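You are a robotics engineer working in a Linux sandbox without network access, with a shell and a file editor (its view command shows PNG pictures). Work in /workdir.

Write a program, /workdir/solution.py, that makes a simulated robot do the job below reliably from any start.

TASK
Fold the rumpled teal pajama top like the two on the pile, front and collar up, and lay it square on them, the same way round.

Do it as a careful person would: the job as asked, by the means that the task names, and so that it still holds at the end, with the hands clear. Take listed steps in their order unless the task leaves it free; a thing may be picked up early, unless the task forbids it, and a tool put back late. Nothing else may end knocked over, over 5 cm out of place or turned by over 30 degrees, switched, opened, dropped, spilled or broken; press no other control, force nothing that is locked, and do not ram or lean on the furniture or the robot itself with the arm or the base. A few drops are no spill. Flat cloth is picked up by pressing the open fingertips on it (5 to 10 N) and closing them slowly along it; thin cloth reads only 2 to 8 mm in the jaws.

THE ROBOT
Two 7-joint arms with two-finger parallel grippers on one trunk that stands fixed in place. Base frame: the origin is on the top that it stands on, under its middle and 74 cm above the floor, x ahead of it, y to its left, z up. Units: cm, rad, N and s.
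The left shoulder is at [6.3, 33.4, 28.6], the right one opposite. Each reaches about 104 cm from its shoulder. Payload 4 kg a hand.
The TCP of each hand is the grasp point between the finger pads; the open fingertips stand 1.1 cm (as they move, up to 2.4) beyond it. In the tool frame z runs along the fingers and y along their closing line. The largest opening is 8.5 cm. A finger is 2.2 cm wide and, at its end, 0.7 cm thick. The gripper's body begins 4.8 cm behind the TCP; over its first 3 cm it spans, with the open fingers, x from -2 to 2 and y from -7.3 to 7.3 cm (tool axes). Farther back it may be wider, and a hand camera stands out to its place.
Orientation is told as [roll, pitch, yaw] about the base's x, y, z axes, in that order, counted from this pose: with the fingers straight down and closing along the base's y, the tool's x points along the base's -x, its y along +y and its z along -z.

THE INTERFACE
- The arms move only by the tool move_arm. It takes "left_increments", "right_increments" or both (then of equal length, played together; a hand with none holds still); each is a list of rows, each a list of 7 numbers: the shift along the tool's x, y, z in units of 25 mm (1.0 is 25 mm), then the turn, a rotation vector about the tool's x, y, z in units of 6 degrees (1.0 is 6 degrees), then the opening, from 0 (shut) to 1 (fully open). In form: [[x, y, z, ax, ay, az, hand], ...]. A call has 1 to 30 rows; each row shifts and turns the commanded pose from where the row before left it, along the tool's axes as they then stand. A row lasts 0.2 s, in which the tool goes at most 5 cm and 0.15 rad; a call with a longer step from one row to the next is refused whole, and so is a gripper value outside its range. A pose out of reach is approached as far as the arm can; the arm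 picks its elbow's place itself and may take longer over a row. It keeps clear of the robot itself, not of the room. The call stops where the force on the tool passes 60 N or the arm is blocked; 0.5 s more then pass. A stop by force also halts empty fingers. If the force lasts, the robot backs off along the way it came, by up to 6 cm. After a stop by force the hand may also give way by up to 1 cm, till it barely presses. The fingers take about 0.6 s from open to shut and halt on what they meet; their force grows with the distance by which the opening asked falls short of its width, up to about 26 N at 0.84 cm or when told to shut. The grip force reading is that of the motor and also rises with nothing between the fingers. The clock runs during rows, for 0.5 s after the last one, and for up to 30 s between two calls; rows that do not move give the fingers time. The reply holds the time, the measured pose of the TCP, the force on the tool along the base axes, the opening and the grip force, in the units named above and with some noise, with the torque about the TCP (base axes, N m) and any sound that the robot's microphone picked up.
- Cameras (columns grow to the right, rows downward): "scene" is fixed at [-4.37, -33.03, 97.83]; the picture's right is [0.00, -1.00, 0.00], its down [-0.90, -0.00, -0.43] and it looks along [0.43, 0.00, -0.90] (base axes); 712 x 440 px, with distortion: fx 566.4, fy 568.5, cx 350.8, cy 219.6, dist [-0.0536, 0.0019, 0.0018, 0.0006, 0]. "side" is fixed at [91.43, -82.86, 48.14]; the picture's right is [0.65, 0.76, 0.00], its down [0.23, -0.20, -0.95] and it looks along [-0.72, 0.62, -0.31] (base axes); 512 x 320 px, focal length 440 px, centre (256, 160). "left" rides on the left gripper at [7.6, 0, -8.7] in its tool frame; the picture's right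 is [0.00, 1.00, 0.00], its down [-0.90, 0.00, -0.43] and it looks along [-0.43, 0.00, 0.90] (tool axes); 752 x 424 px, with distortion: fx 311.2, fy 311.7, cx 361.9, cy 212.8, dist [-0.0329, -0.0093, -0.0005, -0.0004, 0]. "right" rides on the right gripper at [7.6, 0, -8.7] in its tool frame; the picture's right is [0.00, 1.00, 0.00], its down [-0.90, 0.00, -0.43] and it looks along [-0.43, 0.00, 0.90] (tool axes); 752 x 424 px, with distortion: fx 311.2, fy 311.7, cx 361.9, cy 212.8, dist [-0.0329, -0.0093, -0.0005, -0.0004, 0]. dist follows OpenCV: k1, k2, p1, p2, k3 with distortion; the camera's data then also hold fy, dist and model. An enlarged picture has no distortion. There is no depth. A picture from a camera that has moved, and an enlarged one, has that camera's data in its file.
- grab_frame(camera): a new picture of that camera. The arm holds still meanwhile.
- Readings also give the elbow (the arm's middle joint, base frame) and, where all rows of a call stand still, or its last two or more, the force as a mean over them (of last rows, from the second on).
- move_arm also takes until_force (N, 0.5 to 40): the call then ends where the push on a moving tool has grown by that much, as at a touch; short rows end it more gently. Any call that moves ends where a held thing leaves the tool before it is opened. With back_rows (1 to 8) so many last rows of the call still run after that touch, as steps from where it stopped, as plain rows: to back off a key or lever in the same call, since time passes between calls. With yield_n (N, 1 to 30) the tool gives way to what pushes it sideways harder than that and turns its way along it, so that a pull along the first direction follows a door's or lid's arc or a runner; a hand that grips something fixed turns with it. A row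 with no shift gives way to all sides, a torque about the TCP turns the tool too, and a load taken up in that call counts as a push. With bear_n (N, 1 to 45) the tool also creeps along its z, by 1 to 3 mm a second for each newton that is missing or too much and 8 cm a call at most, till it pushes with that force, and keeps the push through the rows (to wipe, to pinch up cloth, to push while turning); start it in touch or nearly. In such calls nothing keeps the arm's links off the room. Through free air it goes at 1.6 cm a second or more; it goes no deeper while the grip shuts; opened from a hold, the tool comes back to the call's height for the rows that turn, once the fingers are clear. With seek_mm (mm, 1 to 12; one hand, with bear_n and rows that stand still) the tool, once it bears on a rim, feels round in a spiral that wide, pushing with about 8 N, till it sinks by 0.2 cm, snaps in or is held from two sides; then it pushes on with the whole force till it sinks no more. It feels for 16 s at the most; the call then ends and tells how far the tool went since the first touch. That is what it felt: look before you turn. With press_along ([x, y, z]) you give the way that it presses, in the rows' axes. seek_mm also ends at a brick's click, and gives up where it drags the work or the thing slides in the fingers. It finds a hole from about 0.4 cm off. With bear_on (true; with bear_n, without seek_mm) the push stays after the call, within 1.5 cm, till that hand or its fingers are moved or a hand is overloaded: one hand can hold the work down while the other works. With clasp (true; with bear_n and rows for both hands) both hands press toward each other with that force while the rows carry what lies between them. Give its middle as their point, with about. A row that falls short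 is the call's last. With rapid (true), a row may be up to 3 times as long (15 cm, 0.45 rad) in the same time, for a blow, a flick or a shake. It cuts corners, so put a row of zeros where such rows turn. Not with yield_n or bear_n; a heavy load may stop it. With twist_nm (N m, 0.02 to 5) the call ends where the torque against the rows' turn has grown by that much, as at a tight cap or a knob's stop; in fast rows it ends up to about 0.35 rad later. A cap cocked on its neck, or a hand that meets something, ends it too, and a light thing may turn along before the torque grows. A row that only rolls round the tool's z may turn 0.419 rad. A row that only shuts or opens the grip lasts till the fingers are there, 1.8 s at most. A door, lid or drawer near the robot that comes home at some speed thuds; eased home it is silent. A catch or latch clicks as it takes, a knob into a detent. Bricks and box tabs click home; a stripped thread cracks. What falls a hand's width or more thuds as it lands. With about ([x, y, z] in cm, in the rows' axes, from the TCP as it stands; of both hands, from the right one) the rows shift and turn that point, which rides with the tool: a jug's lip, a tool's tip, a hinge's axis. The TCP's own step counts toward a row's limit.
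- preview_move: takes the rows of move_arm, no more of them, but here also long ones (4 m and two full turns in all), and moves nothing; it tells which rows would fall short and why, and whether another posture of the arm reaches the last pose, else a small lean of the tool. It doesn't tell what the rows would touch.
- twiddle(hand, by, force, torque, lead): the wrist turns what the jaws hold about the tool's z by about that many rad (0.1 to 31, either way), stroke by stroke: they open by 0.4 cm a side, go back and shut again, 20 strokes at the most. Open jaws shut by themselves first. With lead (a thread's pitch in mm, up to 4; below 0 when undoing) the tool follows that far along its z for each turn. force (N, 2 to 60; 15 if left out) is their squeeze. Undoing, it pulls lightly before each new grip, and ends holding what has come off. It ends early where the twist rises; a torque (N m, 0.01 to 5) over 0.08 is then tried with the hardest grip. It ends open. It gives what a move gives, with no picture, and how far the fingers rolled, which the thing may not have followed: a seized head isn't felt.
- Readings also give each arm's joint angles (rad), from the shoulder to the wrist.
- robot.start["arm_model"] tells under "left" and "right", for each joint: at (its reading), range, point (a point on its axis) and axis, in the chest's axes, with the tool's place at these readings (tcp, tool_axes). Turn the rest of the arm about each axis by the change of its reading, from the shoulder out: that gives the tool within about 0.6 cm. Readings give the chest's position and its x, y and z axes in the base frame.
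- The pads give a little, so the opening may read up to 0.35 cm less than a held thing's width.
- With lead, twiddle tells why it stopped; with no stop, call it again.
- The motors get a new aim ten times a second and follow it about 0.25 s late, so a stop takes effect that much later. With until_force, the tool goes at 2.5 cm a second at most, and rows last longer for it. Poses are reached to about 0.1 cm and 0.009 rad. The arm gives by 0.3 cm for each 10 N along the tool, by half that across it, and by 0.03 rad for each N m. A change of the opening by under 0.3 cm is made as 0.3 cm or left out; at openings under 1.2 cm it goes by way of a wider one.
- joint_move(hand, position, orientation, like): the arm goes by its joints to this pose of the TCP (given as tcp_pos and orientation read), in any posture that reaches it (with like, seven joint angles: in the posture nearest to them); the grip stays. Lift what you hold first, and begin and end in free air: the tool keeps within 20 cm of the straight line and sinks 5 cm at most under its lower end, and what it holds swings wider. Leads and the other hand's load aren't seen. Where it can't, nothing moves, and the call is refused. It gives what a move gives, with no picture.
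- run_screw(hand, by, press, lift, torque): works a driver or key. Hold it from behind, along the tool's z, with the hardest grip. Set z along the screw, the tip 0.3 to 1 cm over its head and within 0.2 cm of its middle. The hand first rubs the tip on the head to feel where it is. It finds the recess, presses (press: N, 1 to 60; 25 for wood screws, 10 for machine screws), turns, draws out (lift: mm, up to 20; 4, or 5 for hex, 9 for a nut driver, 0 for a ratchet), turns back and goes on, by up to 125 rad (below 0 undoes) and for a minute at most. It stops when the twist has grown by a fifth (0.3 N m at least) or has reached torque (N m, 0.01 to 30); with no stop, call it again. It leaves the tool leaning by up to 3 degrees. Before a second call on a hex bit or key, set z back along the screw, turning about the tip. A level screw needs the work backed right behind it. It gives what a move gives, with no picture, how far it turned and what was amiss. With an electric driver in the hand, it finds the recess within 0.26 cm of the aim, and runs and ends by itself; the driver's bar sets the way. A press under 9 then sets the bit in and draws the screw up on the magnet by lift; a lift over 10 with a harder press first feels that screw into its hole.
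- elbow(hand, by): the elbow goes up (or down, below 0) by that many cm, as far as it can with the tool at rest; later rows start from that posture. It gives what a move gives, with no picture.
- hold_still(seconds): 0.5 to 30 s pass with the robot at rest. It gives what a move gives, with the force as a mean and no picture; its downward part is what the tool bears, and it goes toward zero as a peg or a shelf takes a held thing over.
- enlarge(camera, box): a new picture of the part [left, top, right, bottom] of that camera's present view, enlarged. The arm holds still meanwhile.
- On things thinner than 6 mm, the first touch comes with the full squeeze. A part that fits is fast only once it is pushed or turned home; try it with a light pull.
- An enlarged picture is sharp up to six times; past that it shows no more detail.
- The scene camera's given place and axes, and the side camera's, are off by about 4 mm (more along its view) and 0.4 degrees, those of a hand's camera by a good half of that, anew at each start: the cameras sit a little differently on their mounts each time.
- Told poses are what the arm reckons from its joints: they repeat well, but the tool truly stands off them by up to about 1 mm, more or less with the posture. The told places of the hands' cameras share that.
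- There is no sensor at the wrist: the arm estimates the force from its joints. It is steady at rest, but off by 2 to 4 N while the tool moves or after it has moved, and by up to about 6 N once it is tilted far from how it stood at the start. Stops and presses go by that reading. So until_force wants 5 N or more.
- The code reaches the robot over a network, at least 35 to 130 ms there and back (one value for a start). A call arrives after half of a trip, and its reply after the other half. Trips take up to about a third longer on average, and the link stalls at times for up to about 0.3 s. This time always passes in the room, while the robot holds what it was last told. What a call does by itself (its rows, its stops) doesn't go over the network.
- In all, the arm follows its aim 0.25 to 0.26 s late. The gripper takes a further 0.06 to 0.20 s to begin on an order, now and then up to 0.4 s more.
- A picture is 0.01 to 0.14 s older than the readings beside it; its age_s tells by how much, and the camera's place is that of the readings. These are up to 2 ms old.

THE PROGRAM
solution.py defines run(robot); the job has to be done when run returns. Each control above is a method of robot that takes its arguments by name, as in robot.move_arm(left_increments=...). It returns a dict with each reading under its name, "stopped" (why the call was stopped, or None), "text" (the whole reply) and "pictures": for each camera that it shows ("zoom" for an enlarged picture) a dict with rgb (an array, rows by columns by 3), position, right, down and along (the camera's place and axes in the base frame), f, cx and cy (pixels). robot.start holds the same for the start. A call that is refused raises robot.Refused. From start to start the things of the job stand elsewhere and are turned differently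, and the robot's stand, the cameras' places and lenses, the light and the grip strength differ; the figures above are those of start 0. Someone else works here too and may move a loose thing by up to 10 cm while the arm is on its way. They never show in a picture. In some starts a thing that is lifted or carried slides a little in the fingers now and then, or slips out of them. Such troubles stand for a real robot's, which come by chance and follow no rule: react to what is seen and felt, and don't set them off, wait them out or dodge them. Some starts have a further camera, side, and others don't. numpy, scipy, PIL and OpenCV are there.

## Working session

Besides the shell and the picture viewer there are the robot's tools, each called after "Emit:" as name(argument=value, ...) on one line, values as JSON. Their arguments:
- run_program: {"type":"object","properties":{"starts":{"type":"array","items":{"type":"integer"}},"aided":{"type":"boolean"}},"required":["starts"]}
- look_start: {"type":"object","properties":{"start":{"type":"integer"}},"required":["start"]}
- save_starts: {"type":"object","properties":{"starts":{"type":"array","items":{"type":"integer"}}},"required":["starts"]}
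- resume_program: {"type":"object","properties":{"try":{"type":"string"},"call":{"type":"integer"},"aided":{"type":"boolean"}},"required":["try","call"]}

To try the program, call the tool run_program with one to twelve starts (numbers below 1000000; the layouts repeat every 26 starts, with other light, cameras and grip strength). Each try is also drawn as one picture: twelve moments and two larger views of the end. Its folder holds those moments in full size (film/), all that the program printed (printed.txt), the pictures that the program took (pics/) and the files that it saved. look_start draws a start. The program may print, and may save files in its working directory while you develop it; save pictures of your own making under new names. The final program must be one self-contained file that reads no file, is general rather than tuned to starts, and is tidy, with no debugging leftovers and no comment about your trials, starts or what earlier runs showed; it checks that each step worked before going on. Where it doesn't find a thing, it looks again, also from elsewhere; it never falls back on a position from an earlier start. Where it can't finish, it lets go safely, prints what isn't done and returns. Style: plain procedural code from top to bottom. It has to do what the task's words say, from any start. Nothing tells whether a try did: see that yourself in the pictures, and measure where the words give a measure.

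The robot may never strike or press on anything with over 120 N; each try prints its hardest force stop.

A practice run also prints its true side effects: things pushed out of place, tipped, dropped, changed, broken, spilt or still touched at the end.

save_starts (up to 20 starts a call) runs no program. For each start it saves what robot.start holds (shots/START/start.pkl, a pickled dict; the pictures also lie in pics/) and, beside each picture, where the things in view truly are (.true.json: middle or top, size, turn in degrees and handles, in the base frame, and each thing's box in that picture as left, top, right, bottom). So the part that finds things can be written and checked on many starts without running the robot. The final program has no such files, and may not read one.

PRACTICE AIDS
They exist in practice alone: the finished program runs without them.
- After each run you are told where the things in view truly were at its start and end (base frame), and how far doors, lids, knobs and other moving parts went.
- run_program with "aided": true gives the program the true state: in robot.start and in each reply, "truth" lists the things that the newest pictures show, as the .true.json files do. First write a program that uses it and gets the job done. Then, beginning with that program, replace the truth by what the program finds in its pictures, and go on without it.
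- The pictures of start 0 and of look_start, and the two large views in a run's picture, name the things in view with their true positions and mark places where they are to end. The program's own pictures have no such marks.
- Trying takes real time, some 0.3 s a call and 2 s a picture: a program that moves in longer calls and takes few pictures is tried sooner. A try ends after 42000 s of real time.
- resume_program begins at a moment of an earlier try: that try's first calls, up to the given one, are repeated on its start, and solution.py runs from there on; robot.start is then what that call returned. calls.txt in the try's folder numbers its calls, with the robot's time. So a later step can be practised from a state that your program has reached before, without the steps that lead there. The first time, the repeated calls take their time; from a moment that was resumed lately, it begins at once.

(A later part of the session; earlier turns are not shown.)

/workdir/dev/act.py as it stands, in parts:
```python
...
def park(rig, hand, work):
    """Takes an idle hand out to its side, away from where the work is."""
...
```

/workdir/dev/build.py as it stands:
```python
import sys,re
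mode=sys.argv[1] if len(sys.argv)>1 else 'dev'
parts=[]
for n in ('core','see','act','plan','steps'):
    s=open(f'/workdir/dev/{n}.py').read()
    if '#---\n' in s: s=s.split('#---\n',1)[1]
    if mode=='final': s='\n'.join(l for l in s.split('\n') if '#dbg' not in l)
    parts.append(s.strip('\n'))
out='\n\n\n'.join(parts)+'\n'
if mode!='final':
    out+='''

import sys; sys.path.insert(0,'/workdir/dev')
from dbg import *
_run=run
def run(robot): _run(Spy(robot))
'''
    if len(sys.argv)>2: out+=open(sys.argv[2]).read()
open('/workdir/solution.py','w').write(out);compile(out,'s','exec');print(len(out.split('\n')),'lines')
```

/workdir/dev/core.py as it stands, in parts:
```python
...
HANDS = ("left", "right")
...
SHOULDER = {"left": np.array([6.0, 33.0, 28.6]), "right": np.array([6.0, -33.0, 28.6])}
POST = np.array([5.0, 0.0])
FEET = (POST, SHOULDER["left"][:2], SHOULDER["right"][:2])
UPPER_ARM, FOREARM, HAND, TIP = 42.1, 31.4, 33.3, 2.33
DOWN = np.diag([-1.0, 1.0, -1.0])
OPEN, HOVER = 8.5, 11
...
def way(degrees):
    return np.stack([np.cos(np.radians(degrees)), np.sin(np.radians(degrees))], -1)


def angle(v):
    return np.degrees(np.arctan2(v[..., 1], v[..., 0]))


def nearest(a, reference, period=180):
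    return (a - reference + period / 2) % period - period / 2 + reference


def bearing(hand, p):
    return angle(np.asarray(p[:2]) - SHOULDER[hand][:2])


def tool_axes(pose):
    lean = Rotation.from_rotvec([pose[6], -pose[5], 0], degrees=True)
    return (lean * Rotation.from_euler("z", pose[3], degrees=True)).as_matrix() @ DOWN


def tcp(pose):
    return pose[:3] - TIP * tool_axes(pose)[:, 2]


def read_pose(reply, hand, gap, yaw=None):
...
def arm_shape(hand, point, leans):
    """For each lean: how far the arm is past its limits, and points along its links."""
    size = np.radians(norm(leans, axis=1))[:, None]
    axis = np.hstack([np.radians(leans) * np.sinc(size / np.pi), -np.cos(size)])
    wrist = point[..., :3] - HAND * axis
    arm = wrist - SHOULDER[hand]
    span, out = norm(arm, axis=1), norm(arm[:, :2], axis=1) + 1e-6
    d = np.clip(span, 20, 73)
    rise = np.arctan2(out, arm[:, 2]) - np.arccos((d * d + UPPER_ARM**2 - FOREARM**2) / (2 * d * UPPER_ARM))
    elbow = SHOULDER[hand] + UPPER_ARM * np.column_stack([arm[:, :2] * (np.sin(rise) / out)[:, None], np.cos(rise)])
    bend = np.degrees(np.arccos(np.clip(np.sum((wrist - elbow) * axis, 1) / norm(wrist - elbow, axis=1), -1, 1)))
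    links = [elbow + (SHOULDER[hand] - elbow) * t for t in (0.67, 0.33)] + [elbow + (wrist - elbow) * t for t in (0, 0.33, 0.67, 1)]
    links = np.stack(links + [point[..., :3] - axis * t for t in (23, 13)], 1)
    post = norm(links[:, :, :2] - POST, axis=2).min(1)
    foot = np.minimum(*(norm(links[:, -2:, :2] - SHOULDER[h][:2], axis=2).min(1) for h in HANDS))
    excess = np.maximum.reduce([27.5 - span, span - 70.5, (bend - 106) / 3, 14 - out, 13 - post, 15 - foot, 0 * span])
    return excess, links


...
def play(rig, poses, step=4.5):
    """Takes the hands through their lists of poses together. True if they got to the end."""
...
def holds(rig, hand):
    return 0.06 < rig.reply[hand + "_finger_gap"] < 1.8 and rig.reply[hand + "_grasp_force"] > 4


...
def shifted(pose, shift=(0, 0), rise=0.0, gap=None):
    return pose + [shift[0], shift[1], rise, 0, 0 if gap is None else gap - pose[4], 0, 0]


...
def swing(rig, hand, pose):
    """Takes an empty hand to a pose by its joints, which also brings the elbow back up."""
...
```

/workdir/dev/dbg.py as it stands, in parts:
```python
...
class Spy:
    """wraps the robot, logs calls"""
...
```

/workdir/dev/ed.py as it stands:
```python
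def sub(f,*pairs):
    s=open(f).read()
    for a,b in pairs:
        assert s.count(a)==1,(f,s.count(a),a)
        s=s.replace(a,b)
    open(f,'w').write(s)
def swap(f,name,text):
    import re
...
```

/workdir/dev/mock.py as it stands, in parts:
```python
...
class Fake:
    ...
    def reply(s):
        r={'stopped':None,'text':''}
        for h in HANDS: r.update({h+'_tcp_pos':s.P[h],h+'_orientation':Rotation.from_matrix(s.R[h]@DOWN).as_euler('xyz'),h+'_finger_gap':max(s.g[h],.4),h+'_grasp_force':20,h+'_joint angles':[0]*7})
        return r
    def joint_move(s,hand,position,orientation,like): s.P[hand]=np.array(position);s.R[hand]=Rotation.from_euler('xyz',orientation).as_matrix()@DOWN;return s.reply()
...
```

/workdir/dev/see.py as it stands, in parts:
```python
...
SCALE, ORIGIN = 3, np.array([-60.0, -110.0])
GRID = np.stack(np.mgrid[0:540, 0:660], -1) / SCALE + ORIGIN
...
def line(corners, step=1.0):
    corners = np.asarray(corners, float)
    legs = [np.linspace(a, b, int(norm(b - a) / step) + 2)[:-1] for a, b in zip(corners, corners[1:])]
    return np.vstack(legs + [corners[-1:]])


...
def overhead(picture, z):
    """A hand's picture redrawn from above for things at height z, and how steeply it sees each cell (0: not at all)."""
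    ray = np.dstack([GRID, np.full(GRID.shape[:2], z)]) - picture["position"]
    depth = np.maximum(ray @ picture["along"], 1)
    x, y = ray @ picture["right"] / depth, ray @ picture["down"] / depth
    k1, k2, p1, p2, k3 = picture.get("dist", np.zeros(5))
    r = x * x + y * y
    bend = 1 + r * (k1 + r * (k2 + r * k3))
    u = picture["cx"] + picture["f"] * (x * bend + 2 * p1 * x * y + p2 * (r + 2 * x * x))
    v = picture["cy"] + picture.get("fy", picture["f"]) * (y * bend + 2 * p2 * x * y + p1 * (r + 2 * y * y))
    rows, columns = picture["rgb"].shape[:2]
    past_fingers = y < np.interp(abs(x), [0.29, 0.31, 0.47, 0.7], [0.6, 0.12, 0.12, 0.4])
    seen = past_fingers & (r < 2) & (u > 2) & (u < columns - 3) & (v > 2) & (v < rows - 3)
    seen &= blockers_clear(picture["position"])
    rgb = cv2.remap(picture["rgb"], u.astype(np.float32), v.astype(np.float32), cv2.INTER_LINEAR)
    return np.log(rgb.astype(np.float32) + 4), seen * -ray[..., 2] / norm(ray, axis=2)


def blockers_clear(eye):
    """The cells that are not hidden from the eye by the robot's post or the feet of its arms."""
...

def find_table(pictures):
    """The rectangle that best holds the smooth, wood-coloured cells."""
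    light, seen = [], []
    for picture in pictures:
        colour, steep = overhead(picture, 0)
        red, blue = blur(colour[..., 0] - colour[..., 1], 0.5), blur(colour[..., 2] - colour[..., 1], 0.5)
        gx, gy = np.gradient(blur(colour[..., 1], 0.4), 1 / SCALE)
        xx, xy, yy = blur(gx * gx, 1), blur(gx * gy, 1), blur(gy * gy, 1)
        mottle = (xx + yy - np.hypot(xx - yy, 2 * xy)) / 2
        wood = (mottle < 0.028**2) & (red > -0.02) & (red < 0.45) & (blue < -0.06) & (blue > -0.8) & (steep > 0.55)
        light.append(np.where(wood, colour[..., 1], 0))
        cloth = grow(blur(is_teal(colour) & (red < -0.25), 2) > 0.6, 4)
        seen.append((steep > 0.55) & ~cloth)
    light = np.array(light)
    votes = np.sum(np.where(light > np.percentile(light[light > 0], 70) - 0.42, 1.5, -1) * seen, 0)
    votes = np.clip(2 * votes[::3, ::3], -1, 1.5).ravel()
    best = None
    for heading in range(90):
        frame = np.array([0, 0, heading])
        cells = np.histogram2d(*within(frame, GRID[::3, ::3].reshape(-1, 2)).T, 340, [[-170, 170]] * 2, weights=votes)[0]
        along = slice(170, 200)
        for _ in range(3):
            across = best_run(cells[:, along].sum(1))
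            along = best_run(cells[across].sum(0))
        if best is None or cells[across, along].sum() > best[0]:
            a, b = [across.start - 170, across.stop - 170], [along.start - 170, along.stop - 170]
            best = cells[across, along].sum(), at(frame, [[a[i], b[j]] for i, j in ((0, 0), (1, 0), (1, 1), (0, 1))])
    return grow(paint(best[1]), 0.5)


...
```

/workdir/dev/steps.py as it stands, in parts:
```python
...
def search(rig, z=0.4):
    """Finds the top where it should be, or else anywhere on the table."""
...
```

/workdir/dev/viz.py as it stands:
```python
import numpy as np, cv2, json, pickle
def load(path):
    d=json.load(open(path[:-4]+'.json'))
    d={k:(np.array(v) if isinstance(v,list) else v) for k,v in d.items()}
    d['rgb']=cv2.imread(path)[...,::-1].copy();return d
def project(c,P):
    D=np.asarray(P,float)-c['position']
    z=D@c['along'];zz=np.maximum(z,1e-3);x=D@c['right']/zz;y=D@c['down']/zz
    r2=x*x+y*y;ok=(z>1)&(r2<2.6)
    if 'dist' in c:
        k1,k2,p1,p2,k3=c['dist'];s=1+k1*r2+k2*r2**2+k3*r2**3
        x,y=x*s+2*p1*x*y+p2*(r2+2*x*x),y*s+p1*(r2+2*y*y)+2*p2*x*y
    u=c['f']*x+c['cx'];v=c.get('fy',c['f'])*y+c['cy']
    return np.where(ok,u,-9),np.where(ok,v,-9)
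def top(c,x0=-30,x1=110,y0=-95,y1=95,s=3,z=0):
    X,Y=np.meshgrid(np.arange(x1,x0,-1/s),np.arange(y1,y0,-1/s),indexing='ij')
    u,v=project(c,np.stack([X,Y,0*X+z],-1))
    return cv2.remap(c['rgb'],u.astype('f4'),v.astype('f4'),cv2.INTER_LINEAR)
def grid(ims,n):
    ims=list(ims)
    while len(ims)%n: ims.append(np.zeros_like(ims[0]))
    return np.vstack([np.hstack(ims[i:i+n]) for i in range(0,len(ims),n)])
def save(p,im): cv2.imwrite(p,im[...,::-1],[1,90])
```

View /tmp/a.jpg

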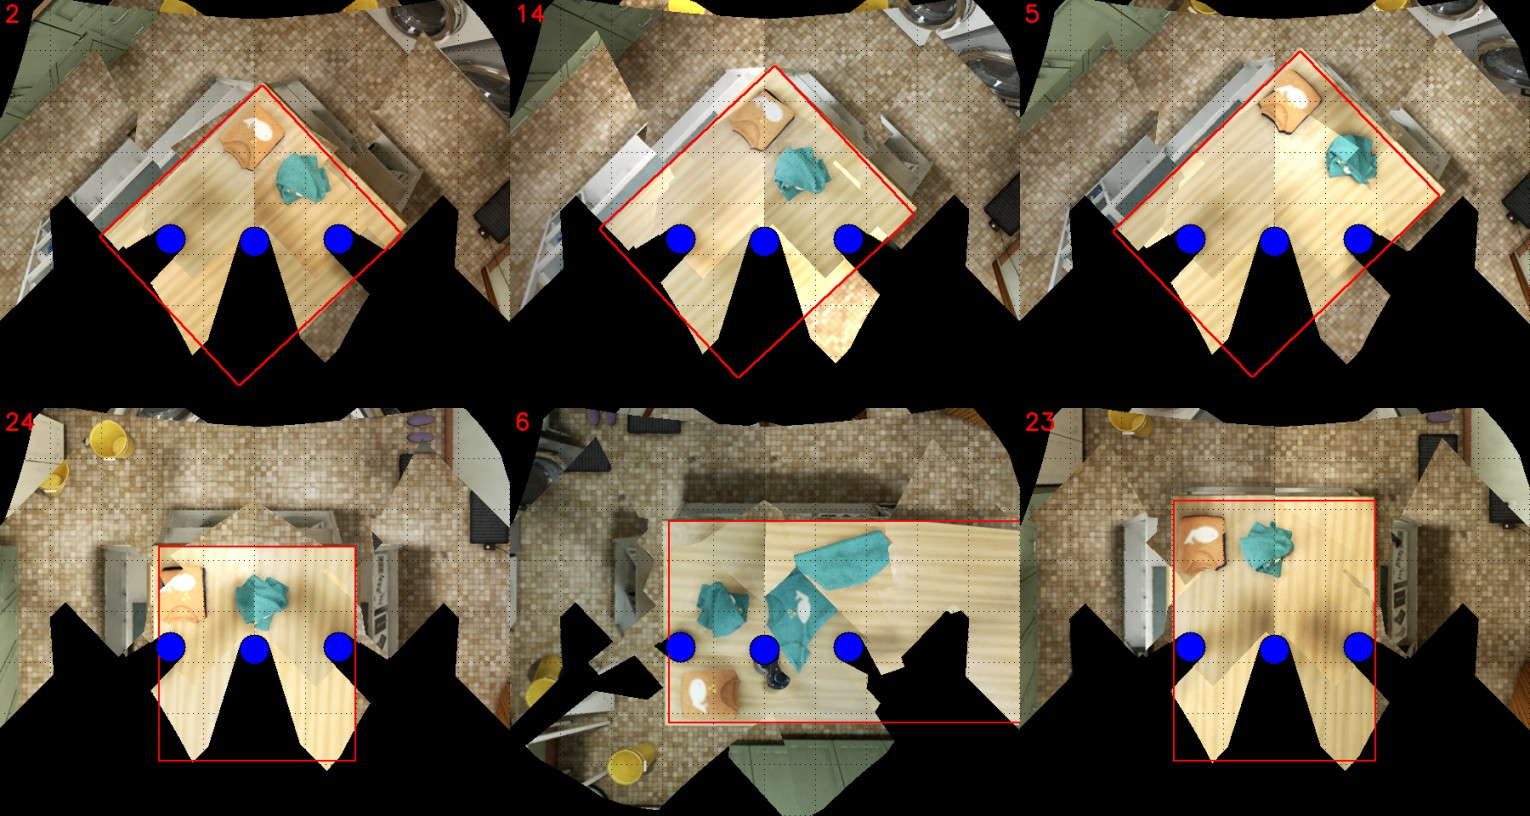

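```bash
cd /workdir; python3 - <<'E'
from PIL import Image
import glob
a=Image.open('runs/021_start2/film.png');print(a.size)
b=Image.open('runs/021_start6/film.png')
W,H=a.size
out=Image.new('RGB',(W,2*int(H*.42)))
out.paste(a.crop((0,int(H*.58),W,H)),(0,0));out.paste(b.crop((0,int(H*.58),W,H)),(0,int(H*.42)))
out.thumbnail((1400,1400));out.save('/tmp/a.jpg',quality=88)
import pickle,numpy as np
S=pickle.load(open(glob.glob('shots/*/start.pkl')[0],'rb'))
m=S['arm_model']['left']
print(m.keys() if isinstance(m,dict) else m)
for j in m['joints']: print(j)
E
```

```text
(1280, 1000)
dict_keys(['at', 'range', 'point', 'axis', 'slides', 'tcp', 'tool_axes'])Traceback (most recent call last):
  File "<stdin>", line 13, in <module>
KeyError: 'joints'
```

View /tmp/a.jpg

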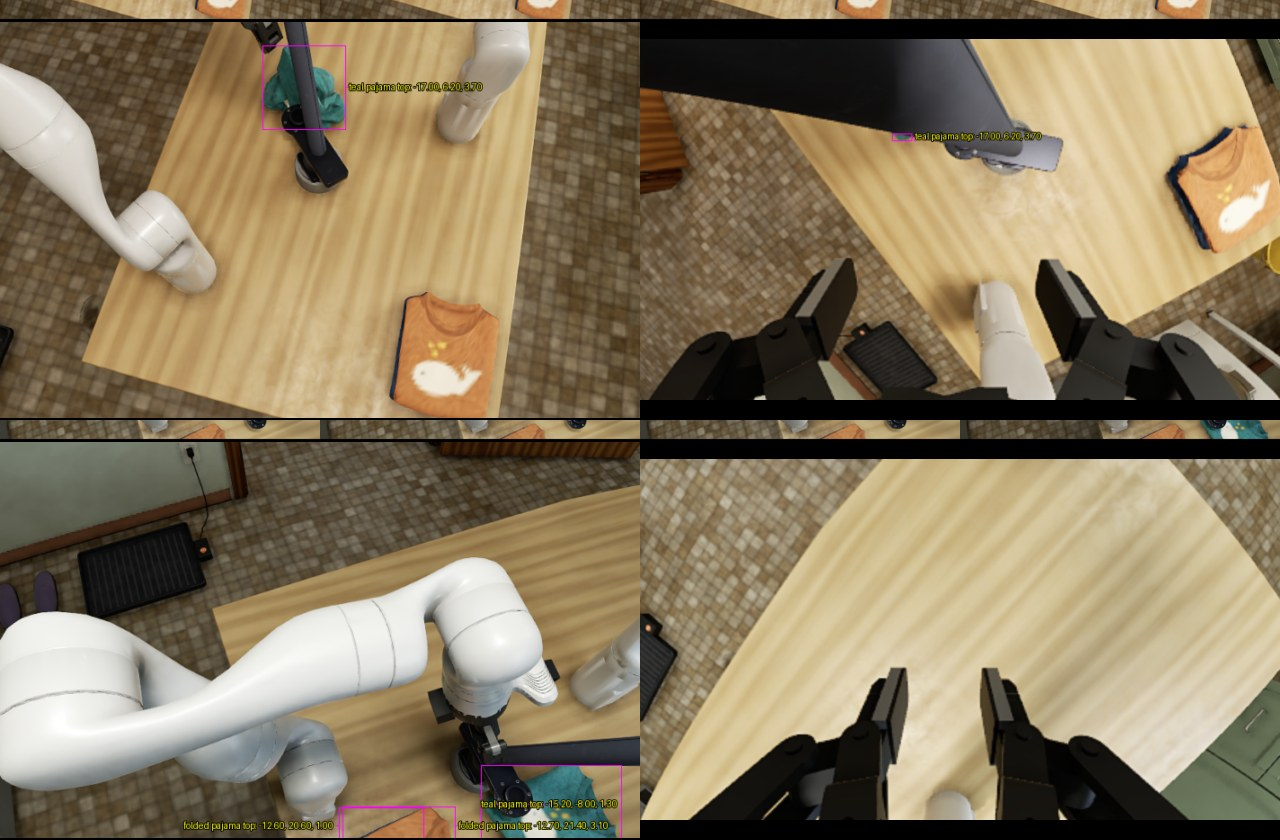

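```bash
cd /workdir/dev; python3 - <<'E'
import pickle,glob,numpy as np,cv2
from viz import *
ims=[]
fs=sorted(glob.glob('../shots/*/start.pkl'),key=lambda f:int(f.split('/')[2]))
for f in fs:
    S=pickle.load(open(f,'rb'));P=S['pictures']
    print(f.split('/')[2],np.round(P['scene']['position']),'side' in P and np.round(P['side']['position']),end='; ')
    if 'side' in P and len(ims)<9:
        c={k:np.array(v) if isinstance(v,list) else v for k,v in P['side'].items()};im=c['rgb'].copy()
        for z in range(0,100,10):
            u,v=project(c,np.array([5,0,z]));cv2.circle(im,(int(u),int(v)),1,(255,0,0),-1)
        cv2.putText(im,f.split('/')[2],(5,20),0,.6,(255,0,0),2);ims.append(cv2.resize(im,(512,320)))
m=S['arm_model']['left'];print();print(m['range'])
save('/tmp/a.jpg',grid(ims,3))
E
```

```text
0 [ -4. -33.  98.] [ 91. -83.  48.]; 1 [ 69. -27.  95.] [82. 34. 47.]; 2 [ 39. -24. 100.] [ 93. -57.  51.]; 3 [ 60. -61. 124.] [99. 10. 41.]; 4 [21.  1. 85.] [ 92. -36.  45.]; 5 [33. -8. 92.] [99. 22. 33.]; 6 [-9. 37. 98.] [90. 67. 38.]; 7 [ 72. -50.  92.] [71. 36. 43.]; 8 [ 70. -36.  96.] [  72. -103.   52.]; 9 [ 12. -18.  92.] [ 90. -54.  42.]; 10 [ 50. -26.  93.] [-51. -43.  37.]; 11 [ 69. -21.  93.] [  8. -87.  48.]; 12 [24. -4. 88.] [110. -13.  35.]; 13 [ 70. -59. 126.] [91. 26. 34.]; 14 [  7. -40.  97.] [105. -57.  51.]; 15 [71. 34. 90.] [77. 99. 41.]; 16 [ 21. -24. 100.] [ 75. -87.  42.]; 17 [66. 45. 93.] [117.  41.  36.]; 18 [ 77. -41.  92.] [111.  10.  40.]; 19 [ 54. -19. 102.] [ 89. -82.  41.]; 20 [41.  9. 88.] [102.  20.  41.]; 21 [ 72. -46.  91.] [  9. -93.  41.]; 22 [ 72. -17.  92.] [ 94. -88.  47.]; 23 [20.  2. 91.] [79. 50. 43.]; 24 [-15. -28. 122.] [ 86. -38.  35.]; 25 [59. 22. 91.] [ 9. 92. 42.]; 26 [ 28. -12. 129.] [26. 45. 32.]; 27 [ 23. -20.  92.]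 [ 10. -92.  46.]; 28 [ 28. -32. 107.] [95. 44. 37.]; 29 [ 75. -38.  92.] [79. 32. 34.]; 30 [15.  5. 86.] [103.  30.  38.]; 31 [13. -6. 94.] [101.  17.  50.]; 
[[-3.05433, 3.05433], [-2.19911, 2.19911], [-3.05433, 3.05433], [0.03491, 2.53073], [-3.05433, 3.05433], [-2.04204, 2.04204], [-3.05433, 3.05433]]
```

View /tmp/a.jpg

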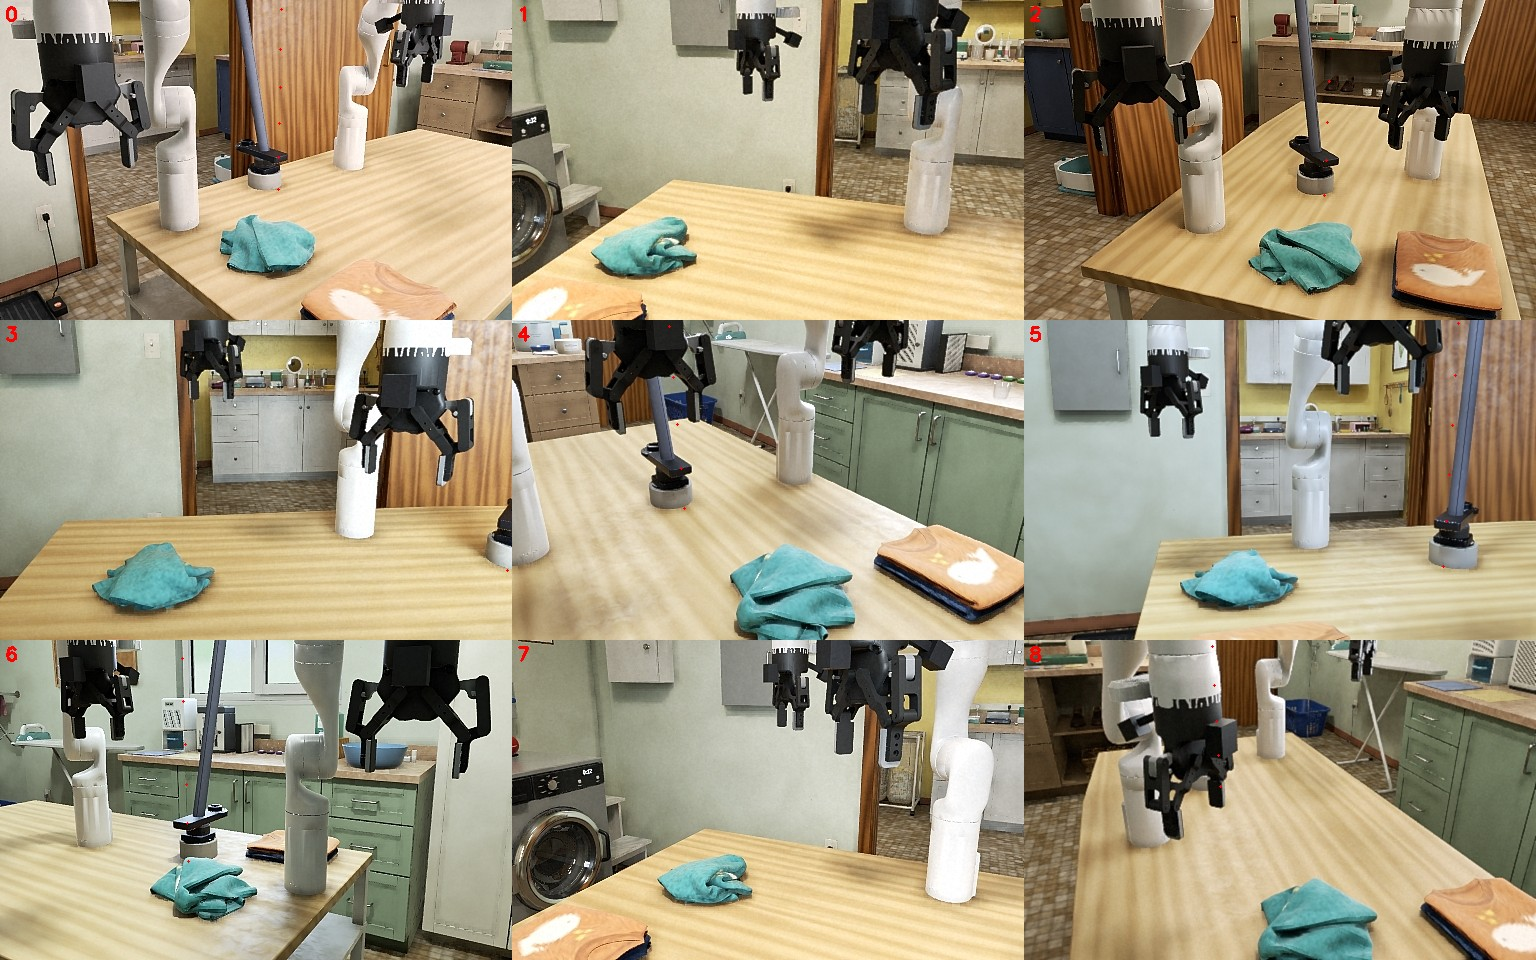

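```bash
cd /workdir/dev; python3 - <<'E'
import pickle,glob,numpy as np,cv2
from viz import *
np.set_printoptions(suppress=True,precision=2,linewidth=200)
ims=[];B=[]
for s in range(32):
    S=pickle.load(open(f'../shots/{s}/start.pkl','rb'));B.append([*S['arm_model']['left']['point'][0],*S['arm_model']['right']['point'][0],*S['chest position']])
print(np.min(B,0),np.max(B,0))
m=S['arm_model']['left']
for k in m: print(k,np.array(m[k]).tolist())
for s in (0,2,5,6,10,12,23,24):
    S=pickle.load(open(f'../shots/{s}/start.pkl','rb'));P=S['pictures']
    c={k:np.array(v) if isinstance(v,list) else v for k,v in P['side'].items()};im=cv2.resize(c['rgb'],None,fx=2,fy=2,interpolation=cv2.INTER_CUBIC)
    pts=[[0.8-(z-10)*.17,0,z] for z in range(10,100,5)]+[[4.5*np.cos(a),4.5*np.sin(a),0] for a in np.arange(0,6.3,.4)]+[[6,0,10],[-9,0,10]]
    for p in pts:
        u,v=project(c,np.array(p));cv2.circle(im,(int(2*u),int(2*v)),2,(255,0,0),-1)
    u=int(np.clip(2*project(c,np.array([0,0,10]))[0],90,930));ims.append(im[:560,u-90:u+90])
save('/tmp/a.jpg',grid(ims,8))
E
```

```text
[  6.    33.   -12.83   6.   -33.   -12.83  -0.02  -0.02  28.56] [  6.    33.   -12.83   6.   -33.   -12.83   0.02   0.02  28.61]
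at [0.72152, 0.5688, -0.02862, 0.90286, 0.0171, 1.67203, 2.39686]
range [[-3.05433, 3.05433], [-2.19911, 2.19911], [-3.05433, 3.05433], [0.03491, 2.53073], [-3.05433, 3.05433], [-2.04204, 2.04204], [-3.05433, 3.05433]]
point [[6.0, 33.0, -12.83], [6.36, 33.4, 0.0], [15.28, 26.4, 17.73], [23.36, 18.45, 35.47], [38.18, 3.93, 37.54], [45.93, -3.22, 38.59], [45.91, -3.2, 21.85]]
axis [[0.0, 0.0, -1.0], [0.6605, 0.7508, 0.0], [0.4044, -0.3557, 0.8426], [0.6784, 0.7345, -0.0155], [0.732, -0.674, 0.0991], [0.6773, 0.7357, 0.0015], [-0.0003, 0.0024, -1.0]]
slides [False, False, False, False, False, False, False]
tcp [45.9, -3.16, 7.64]
tool_axes [[-1.0, -0.0007, 0.0003], [-0.0007, 1.0, 0.0024], [-0.0003, 0.0024, -1.0]]
```

View /tmp/a.jpg

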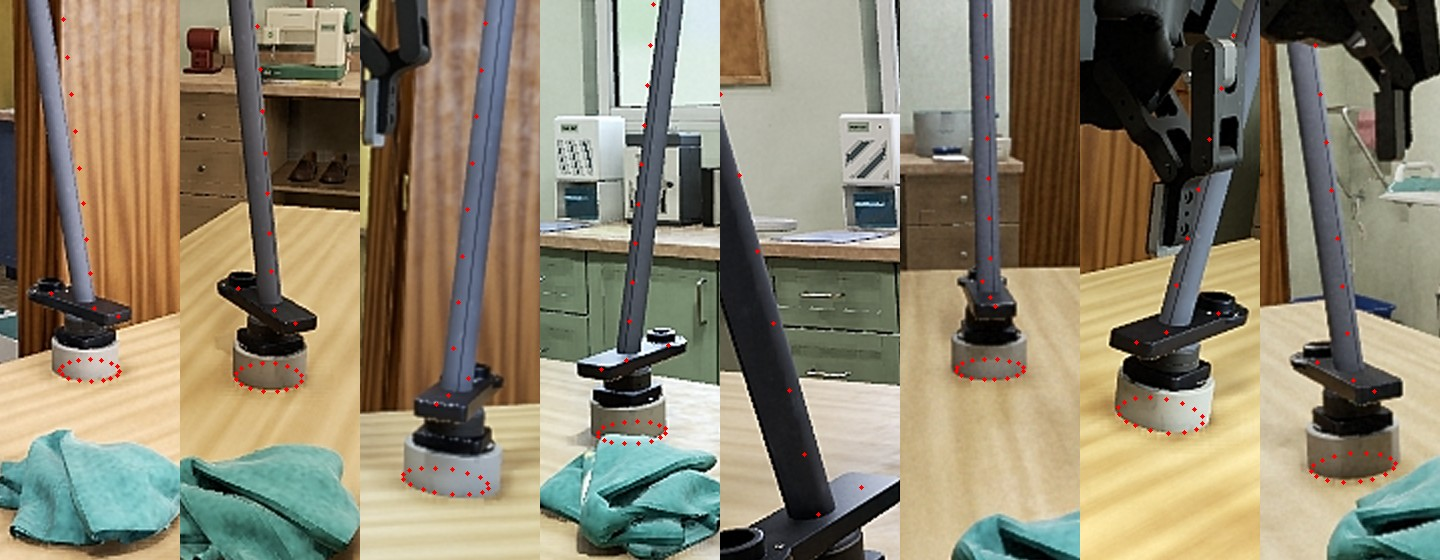

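```bash
cd /workdir/dev; cat > /tmp/probe.py <<'E'

import re
def probe(rig,hand,poses):
    now=rig.pose[hand];rows=[]
    for p in poses:
        p=np.array(p,float);ax=tool_axes(now)
        rows.append([*(ax.T@(tcp(p)-tcp(now))/2.5).tolist(),*(Rotation.from_matrix(ax.T@tool_axes(p)).as_rotvec(degrees=True)/6).tolist(),p[4]/OPEN]);now=p
    return rig.robot.preview_move(**{hand+'_increments':rows})['text']
def run(robot):
    robot=Spy(robot)
    rig = SimpleNamespace(robot=robot, reply=robot.start, pose={hand: read_pose(robot.start, hand, robot.start[hand + "_finger_gap"]) for hand in HANDS})
    park(rig,'right',np.array([30,0.]))
    swing(rig,'left',np.array([35,15,15,150,3,0,0.]));play(rig,{'left':[shifted(rig.pose['left'],gap=3)]*2})
    first=True
    def scan(name,a,b,yaw,lean=(0,0),via=()):
        nonlocal first
        P=np.linspace(a,b,26)
        try: t=probe(rig,'left',[*via]+[[*p,yaw,3,*lean] for p in P])
        except robot.Refused as e: t=str(e)
        if first: print(t[:600]);first=False
        m=re.search(r'row (\d+)[^:]*: ([^;]*)',t)
        k=int(m[1])-1-len(via) if m else None
        print(name,'yaw',yaw,'lean',lean,'->',None if m is None else (P[max(k,0)].round(1).tolist(),k,m[2][:40]))
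    for yaw in (90,180,0):
        for z in (1,12,25,45,58): scan('front z%d'%z,(25,0,z),(0,0,z) if z<20 else (-10,0,z),yaw)
    for yaw in (90,180):
        scan('front lean',(25,0,1),(0,0,1),yaw,(-25,0))
        for y in (7,11,15): scan('pass y%d'%y,(25,y,1),(-15,y,1),yaw,(0,max(0,(y-7)*2)))
        for y in (-8,-16,-24): scan('cross y%d'%y,(30,y,1),(-5,y,1),yaw)
        for y in (-8,-16,-24): scan('cross y%d'%y,(30,y,1),(-5,y,1),yaw,(-30,0))
        for y in (-10,-25): scan('cross high y%d'%y,(30,y,43),(-15,y,43),yaw,(0,-25))
    for yaw in (90,180):
        for l in (0,15,30,45): scan('own foot',(36,33,1),(11,33,1),yaw,(-l,0))
E
python3 build.py dev /tmp/probe.py
```

```text
1079 lines
```

Emit:
run_program(starts=[24], aided=true)

```text
start 24: the program ran to its end; ended at 20 s after 50 calls; force stops 0; side effects: none; picture: runs/022_start24/film.png
truly, at the start (base frame, cm): teal pajama top middle [23.6, -2.2, 2.2], its own corners (two of the hem, then the upper outer ends) [[28.6, 0.3, 0.3], [23.2, -2.8, 0.2], [20.1, 3.9, 0.1], [28.4, -13.5, 0.2]], the middle of its top edge [19.1, -5.9, 0.2], 22% lying open; folded pajama top middle [26.4, 27.7, 3.1], turned 91.0 degrees; folded pajama top middle [25.6, 27.6, 1.0], turned 89.0 degrees
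truly, at the end (base frame, cm): teal pajama top middle [23.6, -2.2, 2.2], its own corners (two of the hem, then the upper outer ends) [[28.6, 0.3, 0.3], [23.2, -2.8, 0.2], [20.1, 3.9, 0.1], [28.4, -13.5, 0.2]], the middle of its top edge [19.1, -5.9, 0.2], 22% lying open; folded pajama top middle [26.4, 27.7, 3.1], turned 91.0 degrees; folded pajama top middle [25.6, 27.6, 1.0], turned 89.0 degrees
oulder')
front lean yaw 90 lean (-25, 0) -> ([7.0, 0.0, 1.0], 18, "the arm would meet the robot's body")
pass y7 yaw 90 lean (0, 0) -> ([2.6, 7.0, 1.0], 14, "the arm would meet the robot's body")
pass y11 yaw 90 lean (0, 8) -> ([2.6, 11.0, 1.0], 14, "the arm would meet the robot's body")
pass y15 yaw 90 lean (0, 16) -> None
cross y-8 yaw 90 lean (0, 0) -> None
cross y-16 yaw 90 lean (0, 0) -> None
cross y-24 yaw 90 lean (0, 0) -> ([14.6, -24.0, 1.0], 11, "the arm would meet the robot's body")
cross y-8 yaw 90 lean (-30, 0) -> None
cross y-16 yaw 90 lean (-30, 0) -> None
cross y-24 yaw 90 lean (-30, 0) -> ([6.2, -24.0, 1.0], 17, "the arm would meet the robot's body")
cross high y-10 yaw 90 lean (0, -25) -> ([-7.8, -10.0, 43.0], 21, "the arm would meet the robot's body")
cross high y-25 yaw 90 lean (0, -25) -> None
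front lean yaw 180 lean (-25, 0) -> ([5.0, 0.0, 1.0], 20, "the arm would meet the robot's body")
pass y7 yaw 180 lean (0, 0) -> ([2.6, 7.0, 1.0], 14, "the arm would meet the robot's body")
pass y11 yaw 180 lean (0, 8) -> ([1.0, 11.0, 1.0], 15, "the arm would meet the robot's body")
pass y15 yaw 180 lean (0, 16) -> None
cross y-8 yaw 180 lean (0, 0) -> ([3.4, -8.0, 1.0], 19, "the arm would meet the robot's body")
cross y-16 yaw 180 lean (0, 0) -> None
cross y-24 yaw 180 lean (0, 0) -> ([11.8, -24.0, 1.0], 13, "the arm would meet the robot's body")
cross y-8 yaw 180 lean (-30, 0) -> ([0.6, -8.0, 1.0], 21, "the arm would meet the robot's body")
cross y-16 yaw 180 lean (-30, 0) -> None
cross y-24 yaw 180 lean (-30, 0) -> ([7.6, -24.0, 1.0], 16, "the arm would meet the robot's body")
cross high y-10 yaw 180 lean (0, -25) -> ([-7.8, -10.0, 43.0], 21, "the arm would meet the robot's body")
cross high y-25 yaw 180 lean (0, -25) -> None
own foot yaw 90 lean (0, 0) -> ([28.0, 33.0, 1.0], 8, 'joint 4 at its end (1 is at the shoulder')
own foot yaw 90 lean (-15, 0) -> ([20.0, 33.0, 1.0], 16, 'joint 4 at its end (1 is at the shoulder')
own foot yaw 90 lean (-30, 0) -> ([13.0, 33.0, 1.0], 23, "the arm would meet the robot's body")
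own foot yaw 90 lean (-45, 0) -> ([13.0, 33.0, 1.0], 23, "the arm would meet the robot's body")
own foot yaw 180 lean (0, 0) -> ([29.0, 33.0, 1.0], 7, 'joint 4 at its end (1 is at the shoulder')
own foot yaw 180 lean (-15, 0) -> ([20.0, 33.0, 1.0], 16, 'joint 4 at its end (1 is at the shoulder')
own foot yaw 180 lean (-30, 0) -> ([13.0, 33.0, 1.0], 23, 'joint 4 at its end (1 is at the shoulder')
own foot yaw 180 lean (-45, 0) -> None
```

```bash
cd /workdir; grep '^front z' runs/022_start24/printed.txt | cut -c1-90; head -c 500 runs/022_start24/printed.txt
```

```text
front z1 yaw 90 lean (0, 0) -> ([9.0, 0.0, 1.0], 16, "the arm would meet the robot's body"
front z12 yaw 90 lean (0, 0) -> ([5.0, 0.0, 12.0], 20, "the arm would meet the robot's bod
front z25 yaw 90 lean (0, 0) -> ([1.2, 0.0, 25.0], 17, "the arm would meet the robot's bod
front z45 yaw 90 lean (0, 0) -> ([-3.0, 0.0, 45.0], 20, "the arm would meet the robot's bo
front z58 yaw 90 lean (0, 0) -> ([25.0, 0.0, 58.0], 0, 'joint 6 at its end (1 is at the sh
front z1 yaw 180 lean (0, 0) -> ([6.0, 0.0, 1.0], 19, "the arm would meet the robot's body
front z12 yaw 180 lean (0, 0) -> ([3.0, 0.0, 12.0], 22, "the arm would meet the robot's bo
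front z25 yaw 180 lean (0, 0) -> ([-0.2, 0.0, 25.0], 18, "the arm would meet the robot's b
front z45 yaw 180 lean (0, 0) -> ([-5.8, 0.0, 45.0], 22, "the arm would meet the robot's b
front z58 yaw 180 lean (0, 0) -> ([25.0, 0.0, 58.0], 0, 'joint 6 at its end (1 is at the s
front z1 yaw 0 lean (0, 0) -> ([10.0, 0.0, 1.0], 15, "the arm would meet the robot's body"
front z12 yaw 0 lean (0, 0) -> ([7.0, 0.0, 12.0], 18, "the arm would meet the robot's body
front z25 yaw 0 lean (0, 0) -> ([4.0, 0.0, 25.0], 15, "the arm would meet the robot's body
front z45 yaw 0 lean (0, 0) -> ([-1.6, 0.0, 45.0], 19, "the arm would meet the robot's bod
front z58 yaw 0 lean (0, 0) -> ([25.0, 0.0, 58.0], 0, 'joint 6 at its end (1 is at the sho
left hand would fall short: row 17, 18, 19, 20, 21, 22, 23, 24, 25, 26 (row 17: the arm would meet the robot's body; short by 0.5 cm and 0.0 rad; no clear posture reaches the last pose from here)
front z1 yaw 90 lean (0, 0) -> ([9.0, 0.0, 1.0], 16, "the arm would meet the robot's body")
front z12 yaw 90 lean (0, 0) -> ([5.0, 0.0, 12.0], 20, "the arm would meet the robot's body")
front z25 yaw 90 lean (0, 0) -> ([1.2, 0.0, 25.0], 17, "the arm would meet the robot's body")
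front z45 yaw 90 lean (0
```

```bash
cd /workdir/dev; cat ed.py; cat > /tmp/e.py <<'E'
from ed import *
sub('core.py',
('''POST = np.array([5.0, 0.0])
FEET = (POST, SHOULDER["left"][:2], SHOULDER["right"][:2])
''','''FEET = (np.zeros(2), SHOULDER["left"][:2], SHOULDER["right"][:2])
BRACKET, MAST_SLOPE = np.array([5.0, 0.0, 10.0]), np.array([-0.23, 0.0])
'''),
('''    post = norm(links[:, :, :2] - POST, axis=2).min(1)
    foot = np.minimum(*(norm(links[:, -2:, :2] - SHOULDER[h][:2], axis=2).min(1) for h in HANDS))
    excess = np.maximum.reduce([27.5 - span, span - 70.5, (bend - 106) / 3, 14 - out, 13 - post, 15 - foot, 0 * span])
    return excess, links
''','''    mast = norm(links[..., :2] - (links[..., 2:] - BRACKET[2]) * MAST_SLOPE, axis=2).min(1)
    feet = np.minimum(*(norm(links[:, -3:, :2] - SHOULDER[h][:2], axis=2).min(1) for h in HANDS))
    joints = [26.5 - span, span - 70.5, (bend - 106) / 3, (abs(angle(arm)) - 165) / 3]
    return np.maximum.reduce(joints + [11 - mast, 9 - norm(links[:, -1] - BRACKET, axis=1), 14 - feet, 0 * span]), links
'''),
('rig.reply[hand + "_grasp_force"] > 4','rig.reply[hand + "_grasp_force"] > 1.5'))
swap('core.py','swing','''def by_joints(rig, hand, pose):
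    """Takes an empty hand to a pose by its joints, which also brings the elbow back up. False if there is no way."""
    side = 1 if hand == "right" else -1
    turn = bearing(hand, pose)
    like = [side * np.radians(turn), 0.3, 0, 1.5, 0, 1.0, side * np.radians(nearest(pose[3] - turn - 180, 0, 360))]
    orientation = Rotation.from_matrix(tool_axes(pose) @ DOWN).as_euler("xyz")
    try:
        rig.reply = rig.robot.joint_move(hand=hand, position=tcp(pose).tolist(), orientation=orientation.tolist(), like=[float(q) for q in like])
    except rig.robot.Refused:
        return False
    rig.pose[hand] = np.array([*pose[:3], nearest(pose[3], turn + 180, 360), rig.pose[hand][4], *pose[5:]])
    if rig.reply["stopped"]:
        rig.pose[hand] = read_pose(rig.reply, hand, rig.pose[hand][4])
    return not rig.reply["stopped"]


def tucked(hand, toward):
    """A pose close to the shoulder, in which the arm can turn past the mast and the other arm."""
    turn = np.clip(bearing(hand, toward), -160, 160)
    return np.array([*(SHOULDER[hand][:2] + 19 * way(turn)), 32, turn + 180, OPEN, 0, 0])


def swing(rig, hand, pose):
    """Takes an empty hand to a pose, if need be by drawing the arm in first. False if there is no way."""
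    if by_joints(rig, hand, pose):
        return True
    by_joints(rig, hand, tucked(hand, rig.pose[hand]))
    by_joints(rig, hand, tucked(hand, pose))
    return by_joints(rig, hand, pose)
''')
swap('see.py','blockers_clear','''def robot_shadow(eye, z):
    """The cells at height z that the robot's mast or the feet of its arms hide from the eye."""
    parts = [((0, 0, 0), (0, 0, 5), 5.2), ((-8.5, 0, 10), (6.5, 0, 10), 3.6), ((0, 0, 10), (*(80 * MAST_SLOPE), 90), 2.6)]
    parts += [((*foot, 0), (*foot, 90), 5) for foot in FEET[1:]]
    shadow = np.zeros(GRID.shape[:2], np.uint8)
    for start, end, radius in parts:
        for point in line([start, end]):
            if point[2] < eye[2] - 8:
                scale = SCALE * (eye[2] - z) / (eye[2] - point[2])
                row, column = SCALE * (eye[:2] - ORIGIN) + scale * (point[:2] - eye[:2])
                cv2.circle(shadow, (round(column), round(row)), round(scale * radius), 1, -1)
    return shadow > 0
''')
sub('see.py',('seen &= blockers_clear(picture["position"])','seen &= ~robot_shadow(picture["position"], z)'))
E
python3 /tmp/e.py 2>&1 || PYTHONPATH=. python3 /tmp/e.py; grep -h -B3 -A1 'REFUSED' ../runs/021_start{0,1,4,10,15,23,25}/log.txt | cut -c1-150 | head -40
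```

```text
def sub(f,*pairs):
    s=open(f).read()
    for a,b in pairs:
        assert s.count(a)==1,(f,s.count(a),a)
        s=s.replace(a,b)
    open(f,'w').write(s)
def swap(f,name,text):
    import re
    s=open(f).read();m=re.search(r'^def %s\(.*?(?=\n\n\n|\n*\Z)'%name,s,re.S|re.M);assert m,name
    open(f,'w').write(s[:m.start()]+text.strip('\n')+s[m.end():])
Traceback (most recent call last):
  File "/tmp/e.py", line 1, in <module>
    from ed import *
ModuleNotFoundError: No module named 'ed'
#103 move_arm t=340.7 (+4.3, 15 rows) real 41s 
     l [63.94, -0.95, 14.22] [  0.  -0. -90.] F [2.3, -0.9, 1.0] gap 2.53 0.0 q [ 0.7  1.1  0.6  0.7 -0.5  1.5 -1.9]
     r [63.99, -45.2, 14.13] [ -0.   0. -90.] F [-0.5, -1.5, 1.1] gap 2.49 0.0 q [-0.3  0.8 -0.2  1.2  0.1  1.2  1.7]
REFUSED joint_move it found no way there; nothing moved
#104 move_arm t=345.0 (+4.3, 17 rows) real 3s 
--
>> FOLDED mid [45.82 -5.54] 0.6 [1, -1] [ 66.26  -0.82 193.11] [-0.59 -0.54 -0.53 -0.57 -0.78] [-1.09 -0.76 -0.48 -0.73 -0.78]
#106 joint_move t=317.7 (+3.4, 0 rows) real 3s 
     r [27.53, -16.75, 13.33] [  0.   0. -77.] F [0.9, 0.6, -0.9] gap 8.5 0.1 q [ 0.   0.3 -0.7  2.3  0.3  0.7  0.8]
REFUSED joint_move it found no way there; nothing moved
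#107 move_arm t=323.2 (+5.5, 20 rows) real 4s 
--
>> FOLDED mid [43.94  3.5 ] 0.6 [1, -1] [23.79 -2.91 17.61] [ 0.49 -0.52 -0.4  -0.21  0.07] [-0.42 -0.06 -0.08 -0.09 -0.4 ]
#98 joint_move t=300.8 (+4.3, 0 rows) real 3s 
     l [61.4, 16.43, 13.45] [  0.   9. 108.] F [-2.3, -0.1, 0.7] gap 8.47 0.0 q [ 0.2  0.7  0.   1.4 -0.2  1.   1.1]
REFUSED joint_move it found no way there; nothing moved
#99 move_arm t=306.2 (+5.4, 24 rows) real 4s 
```

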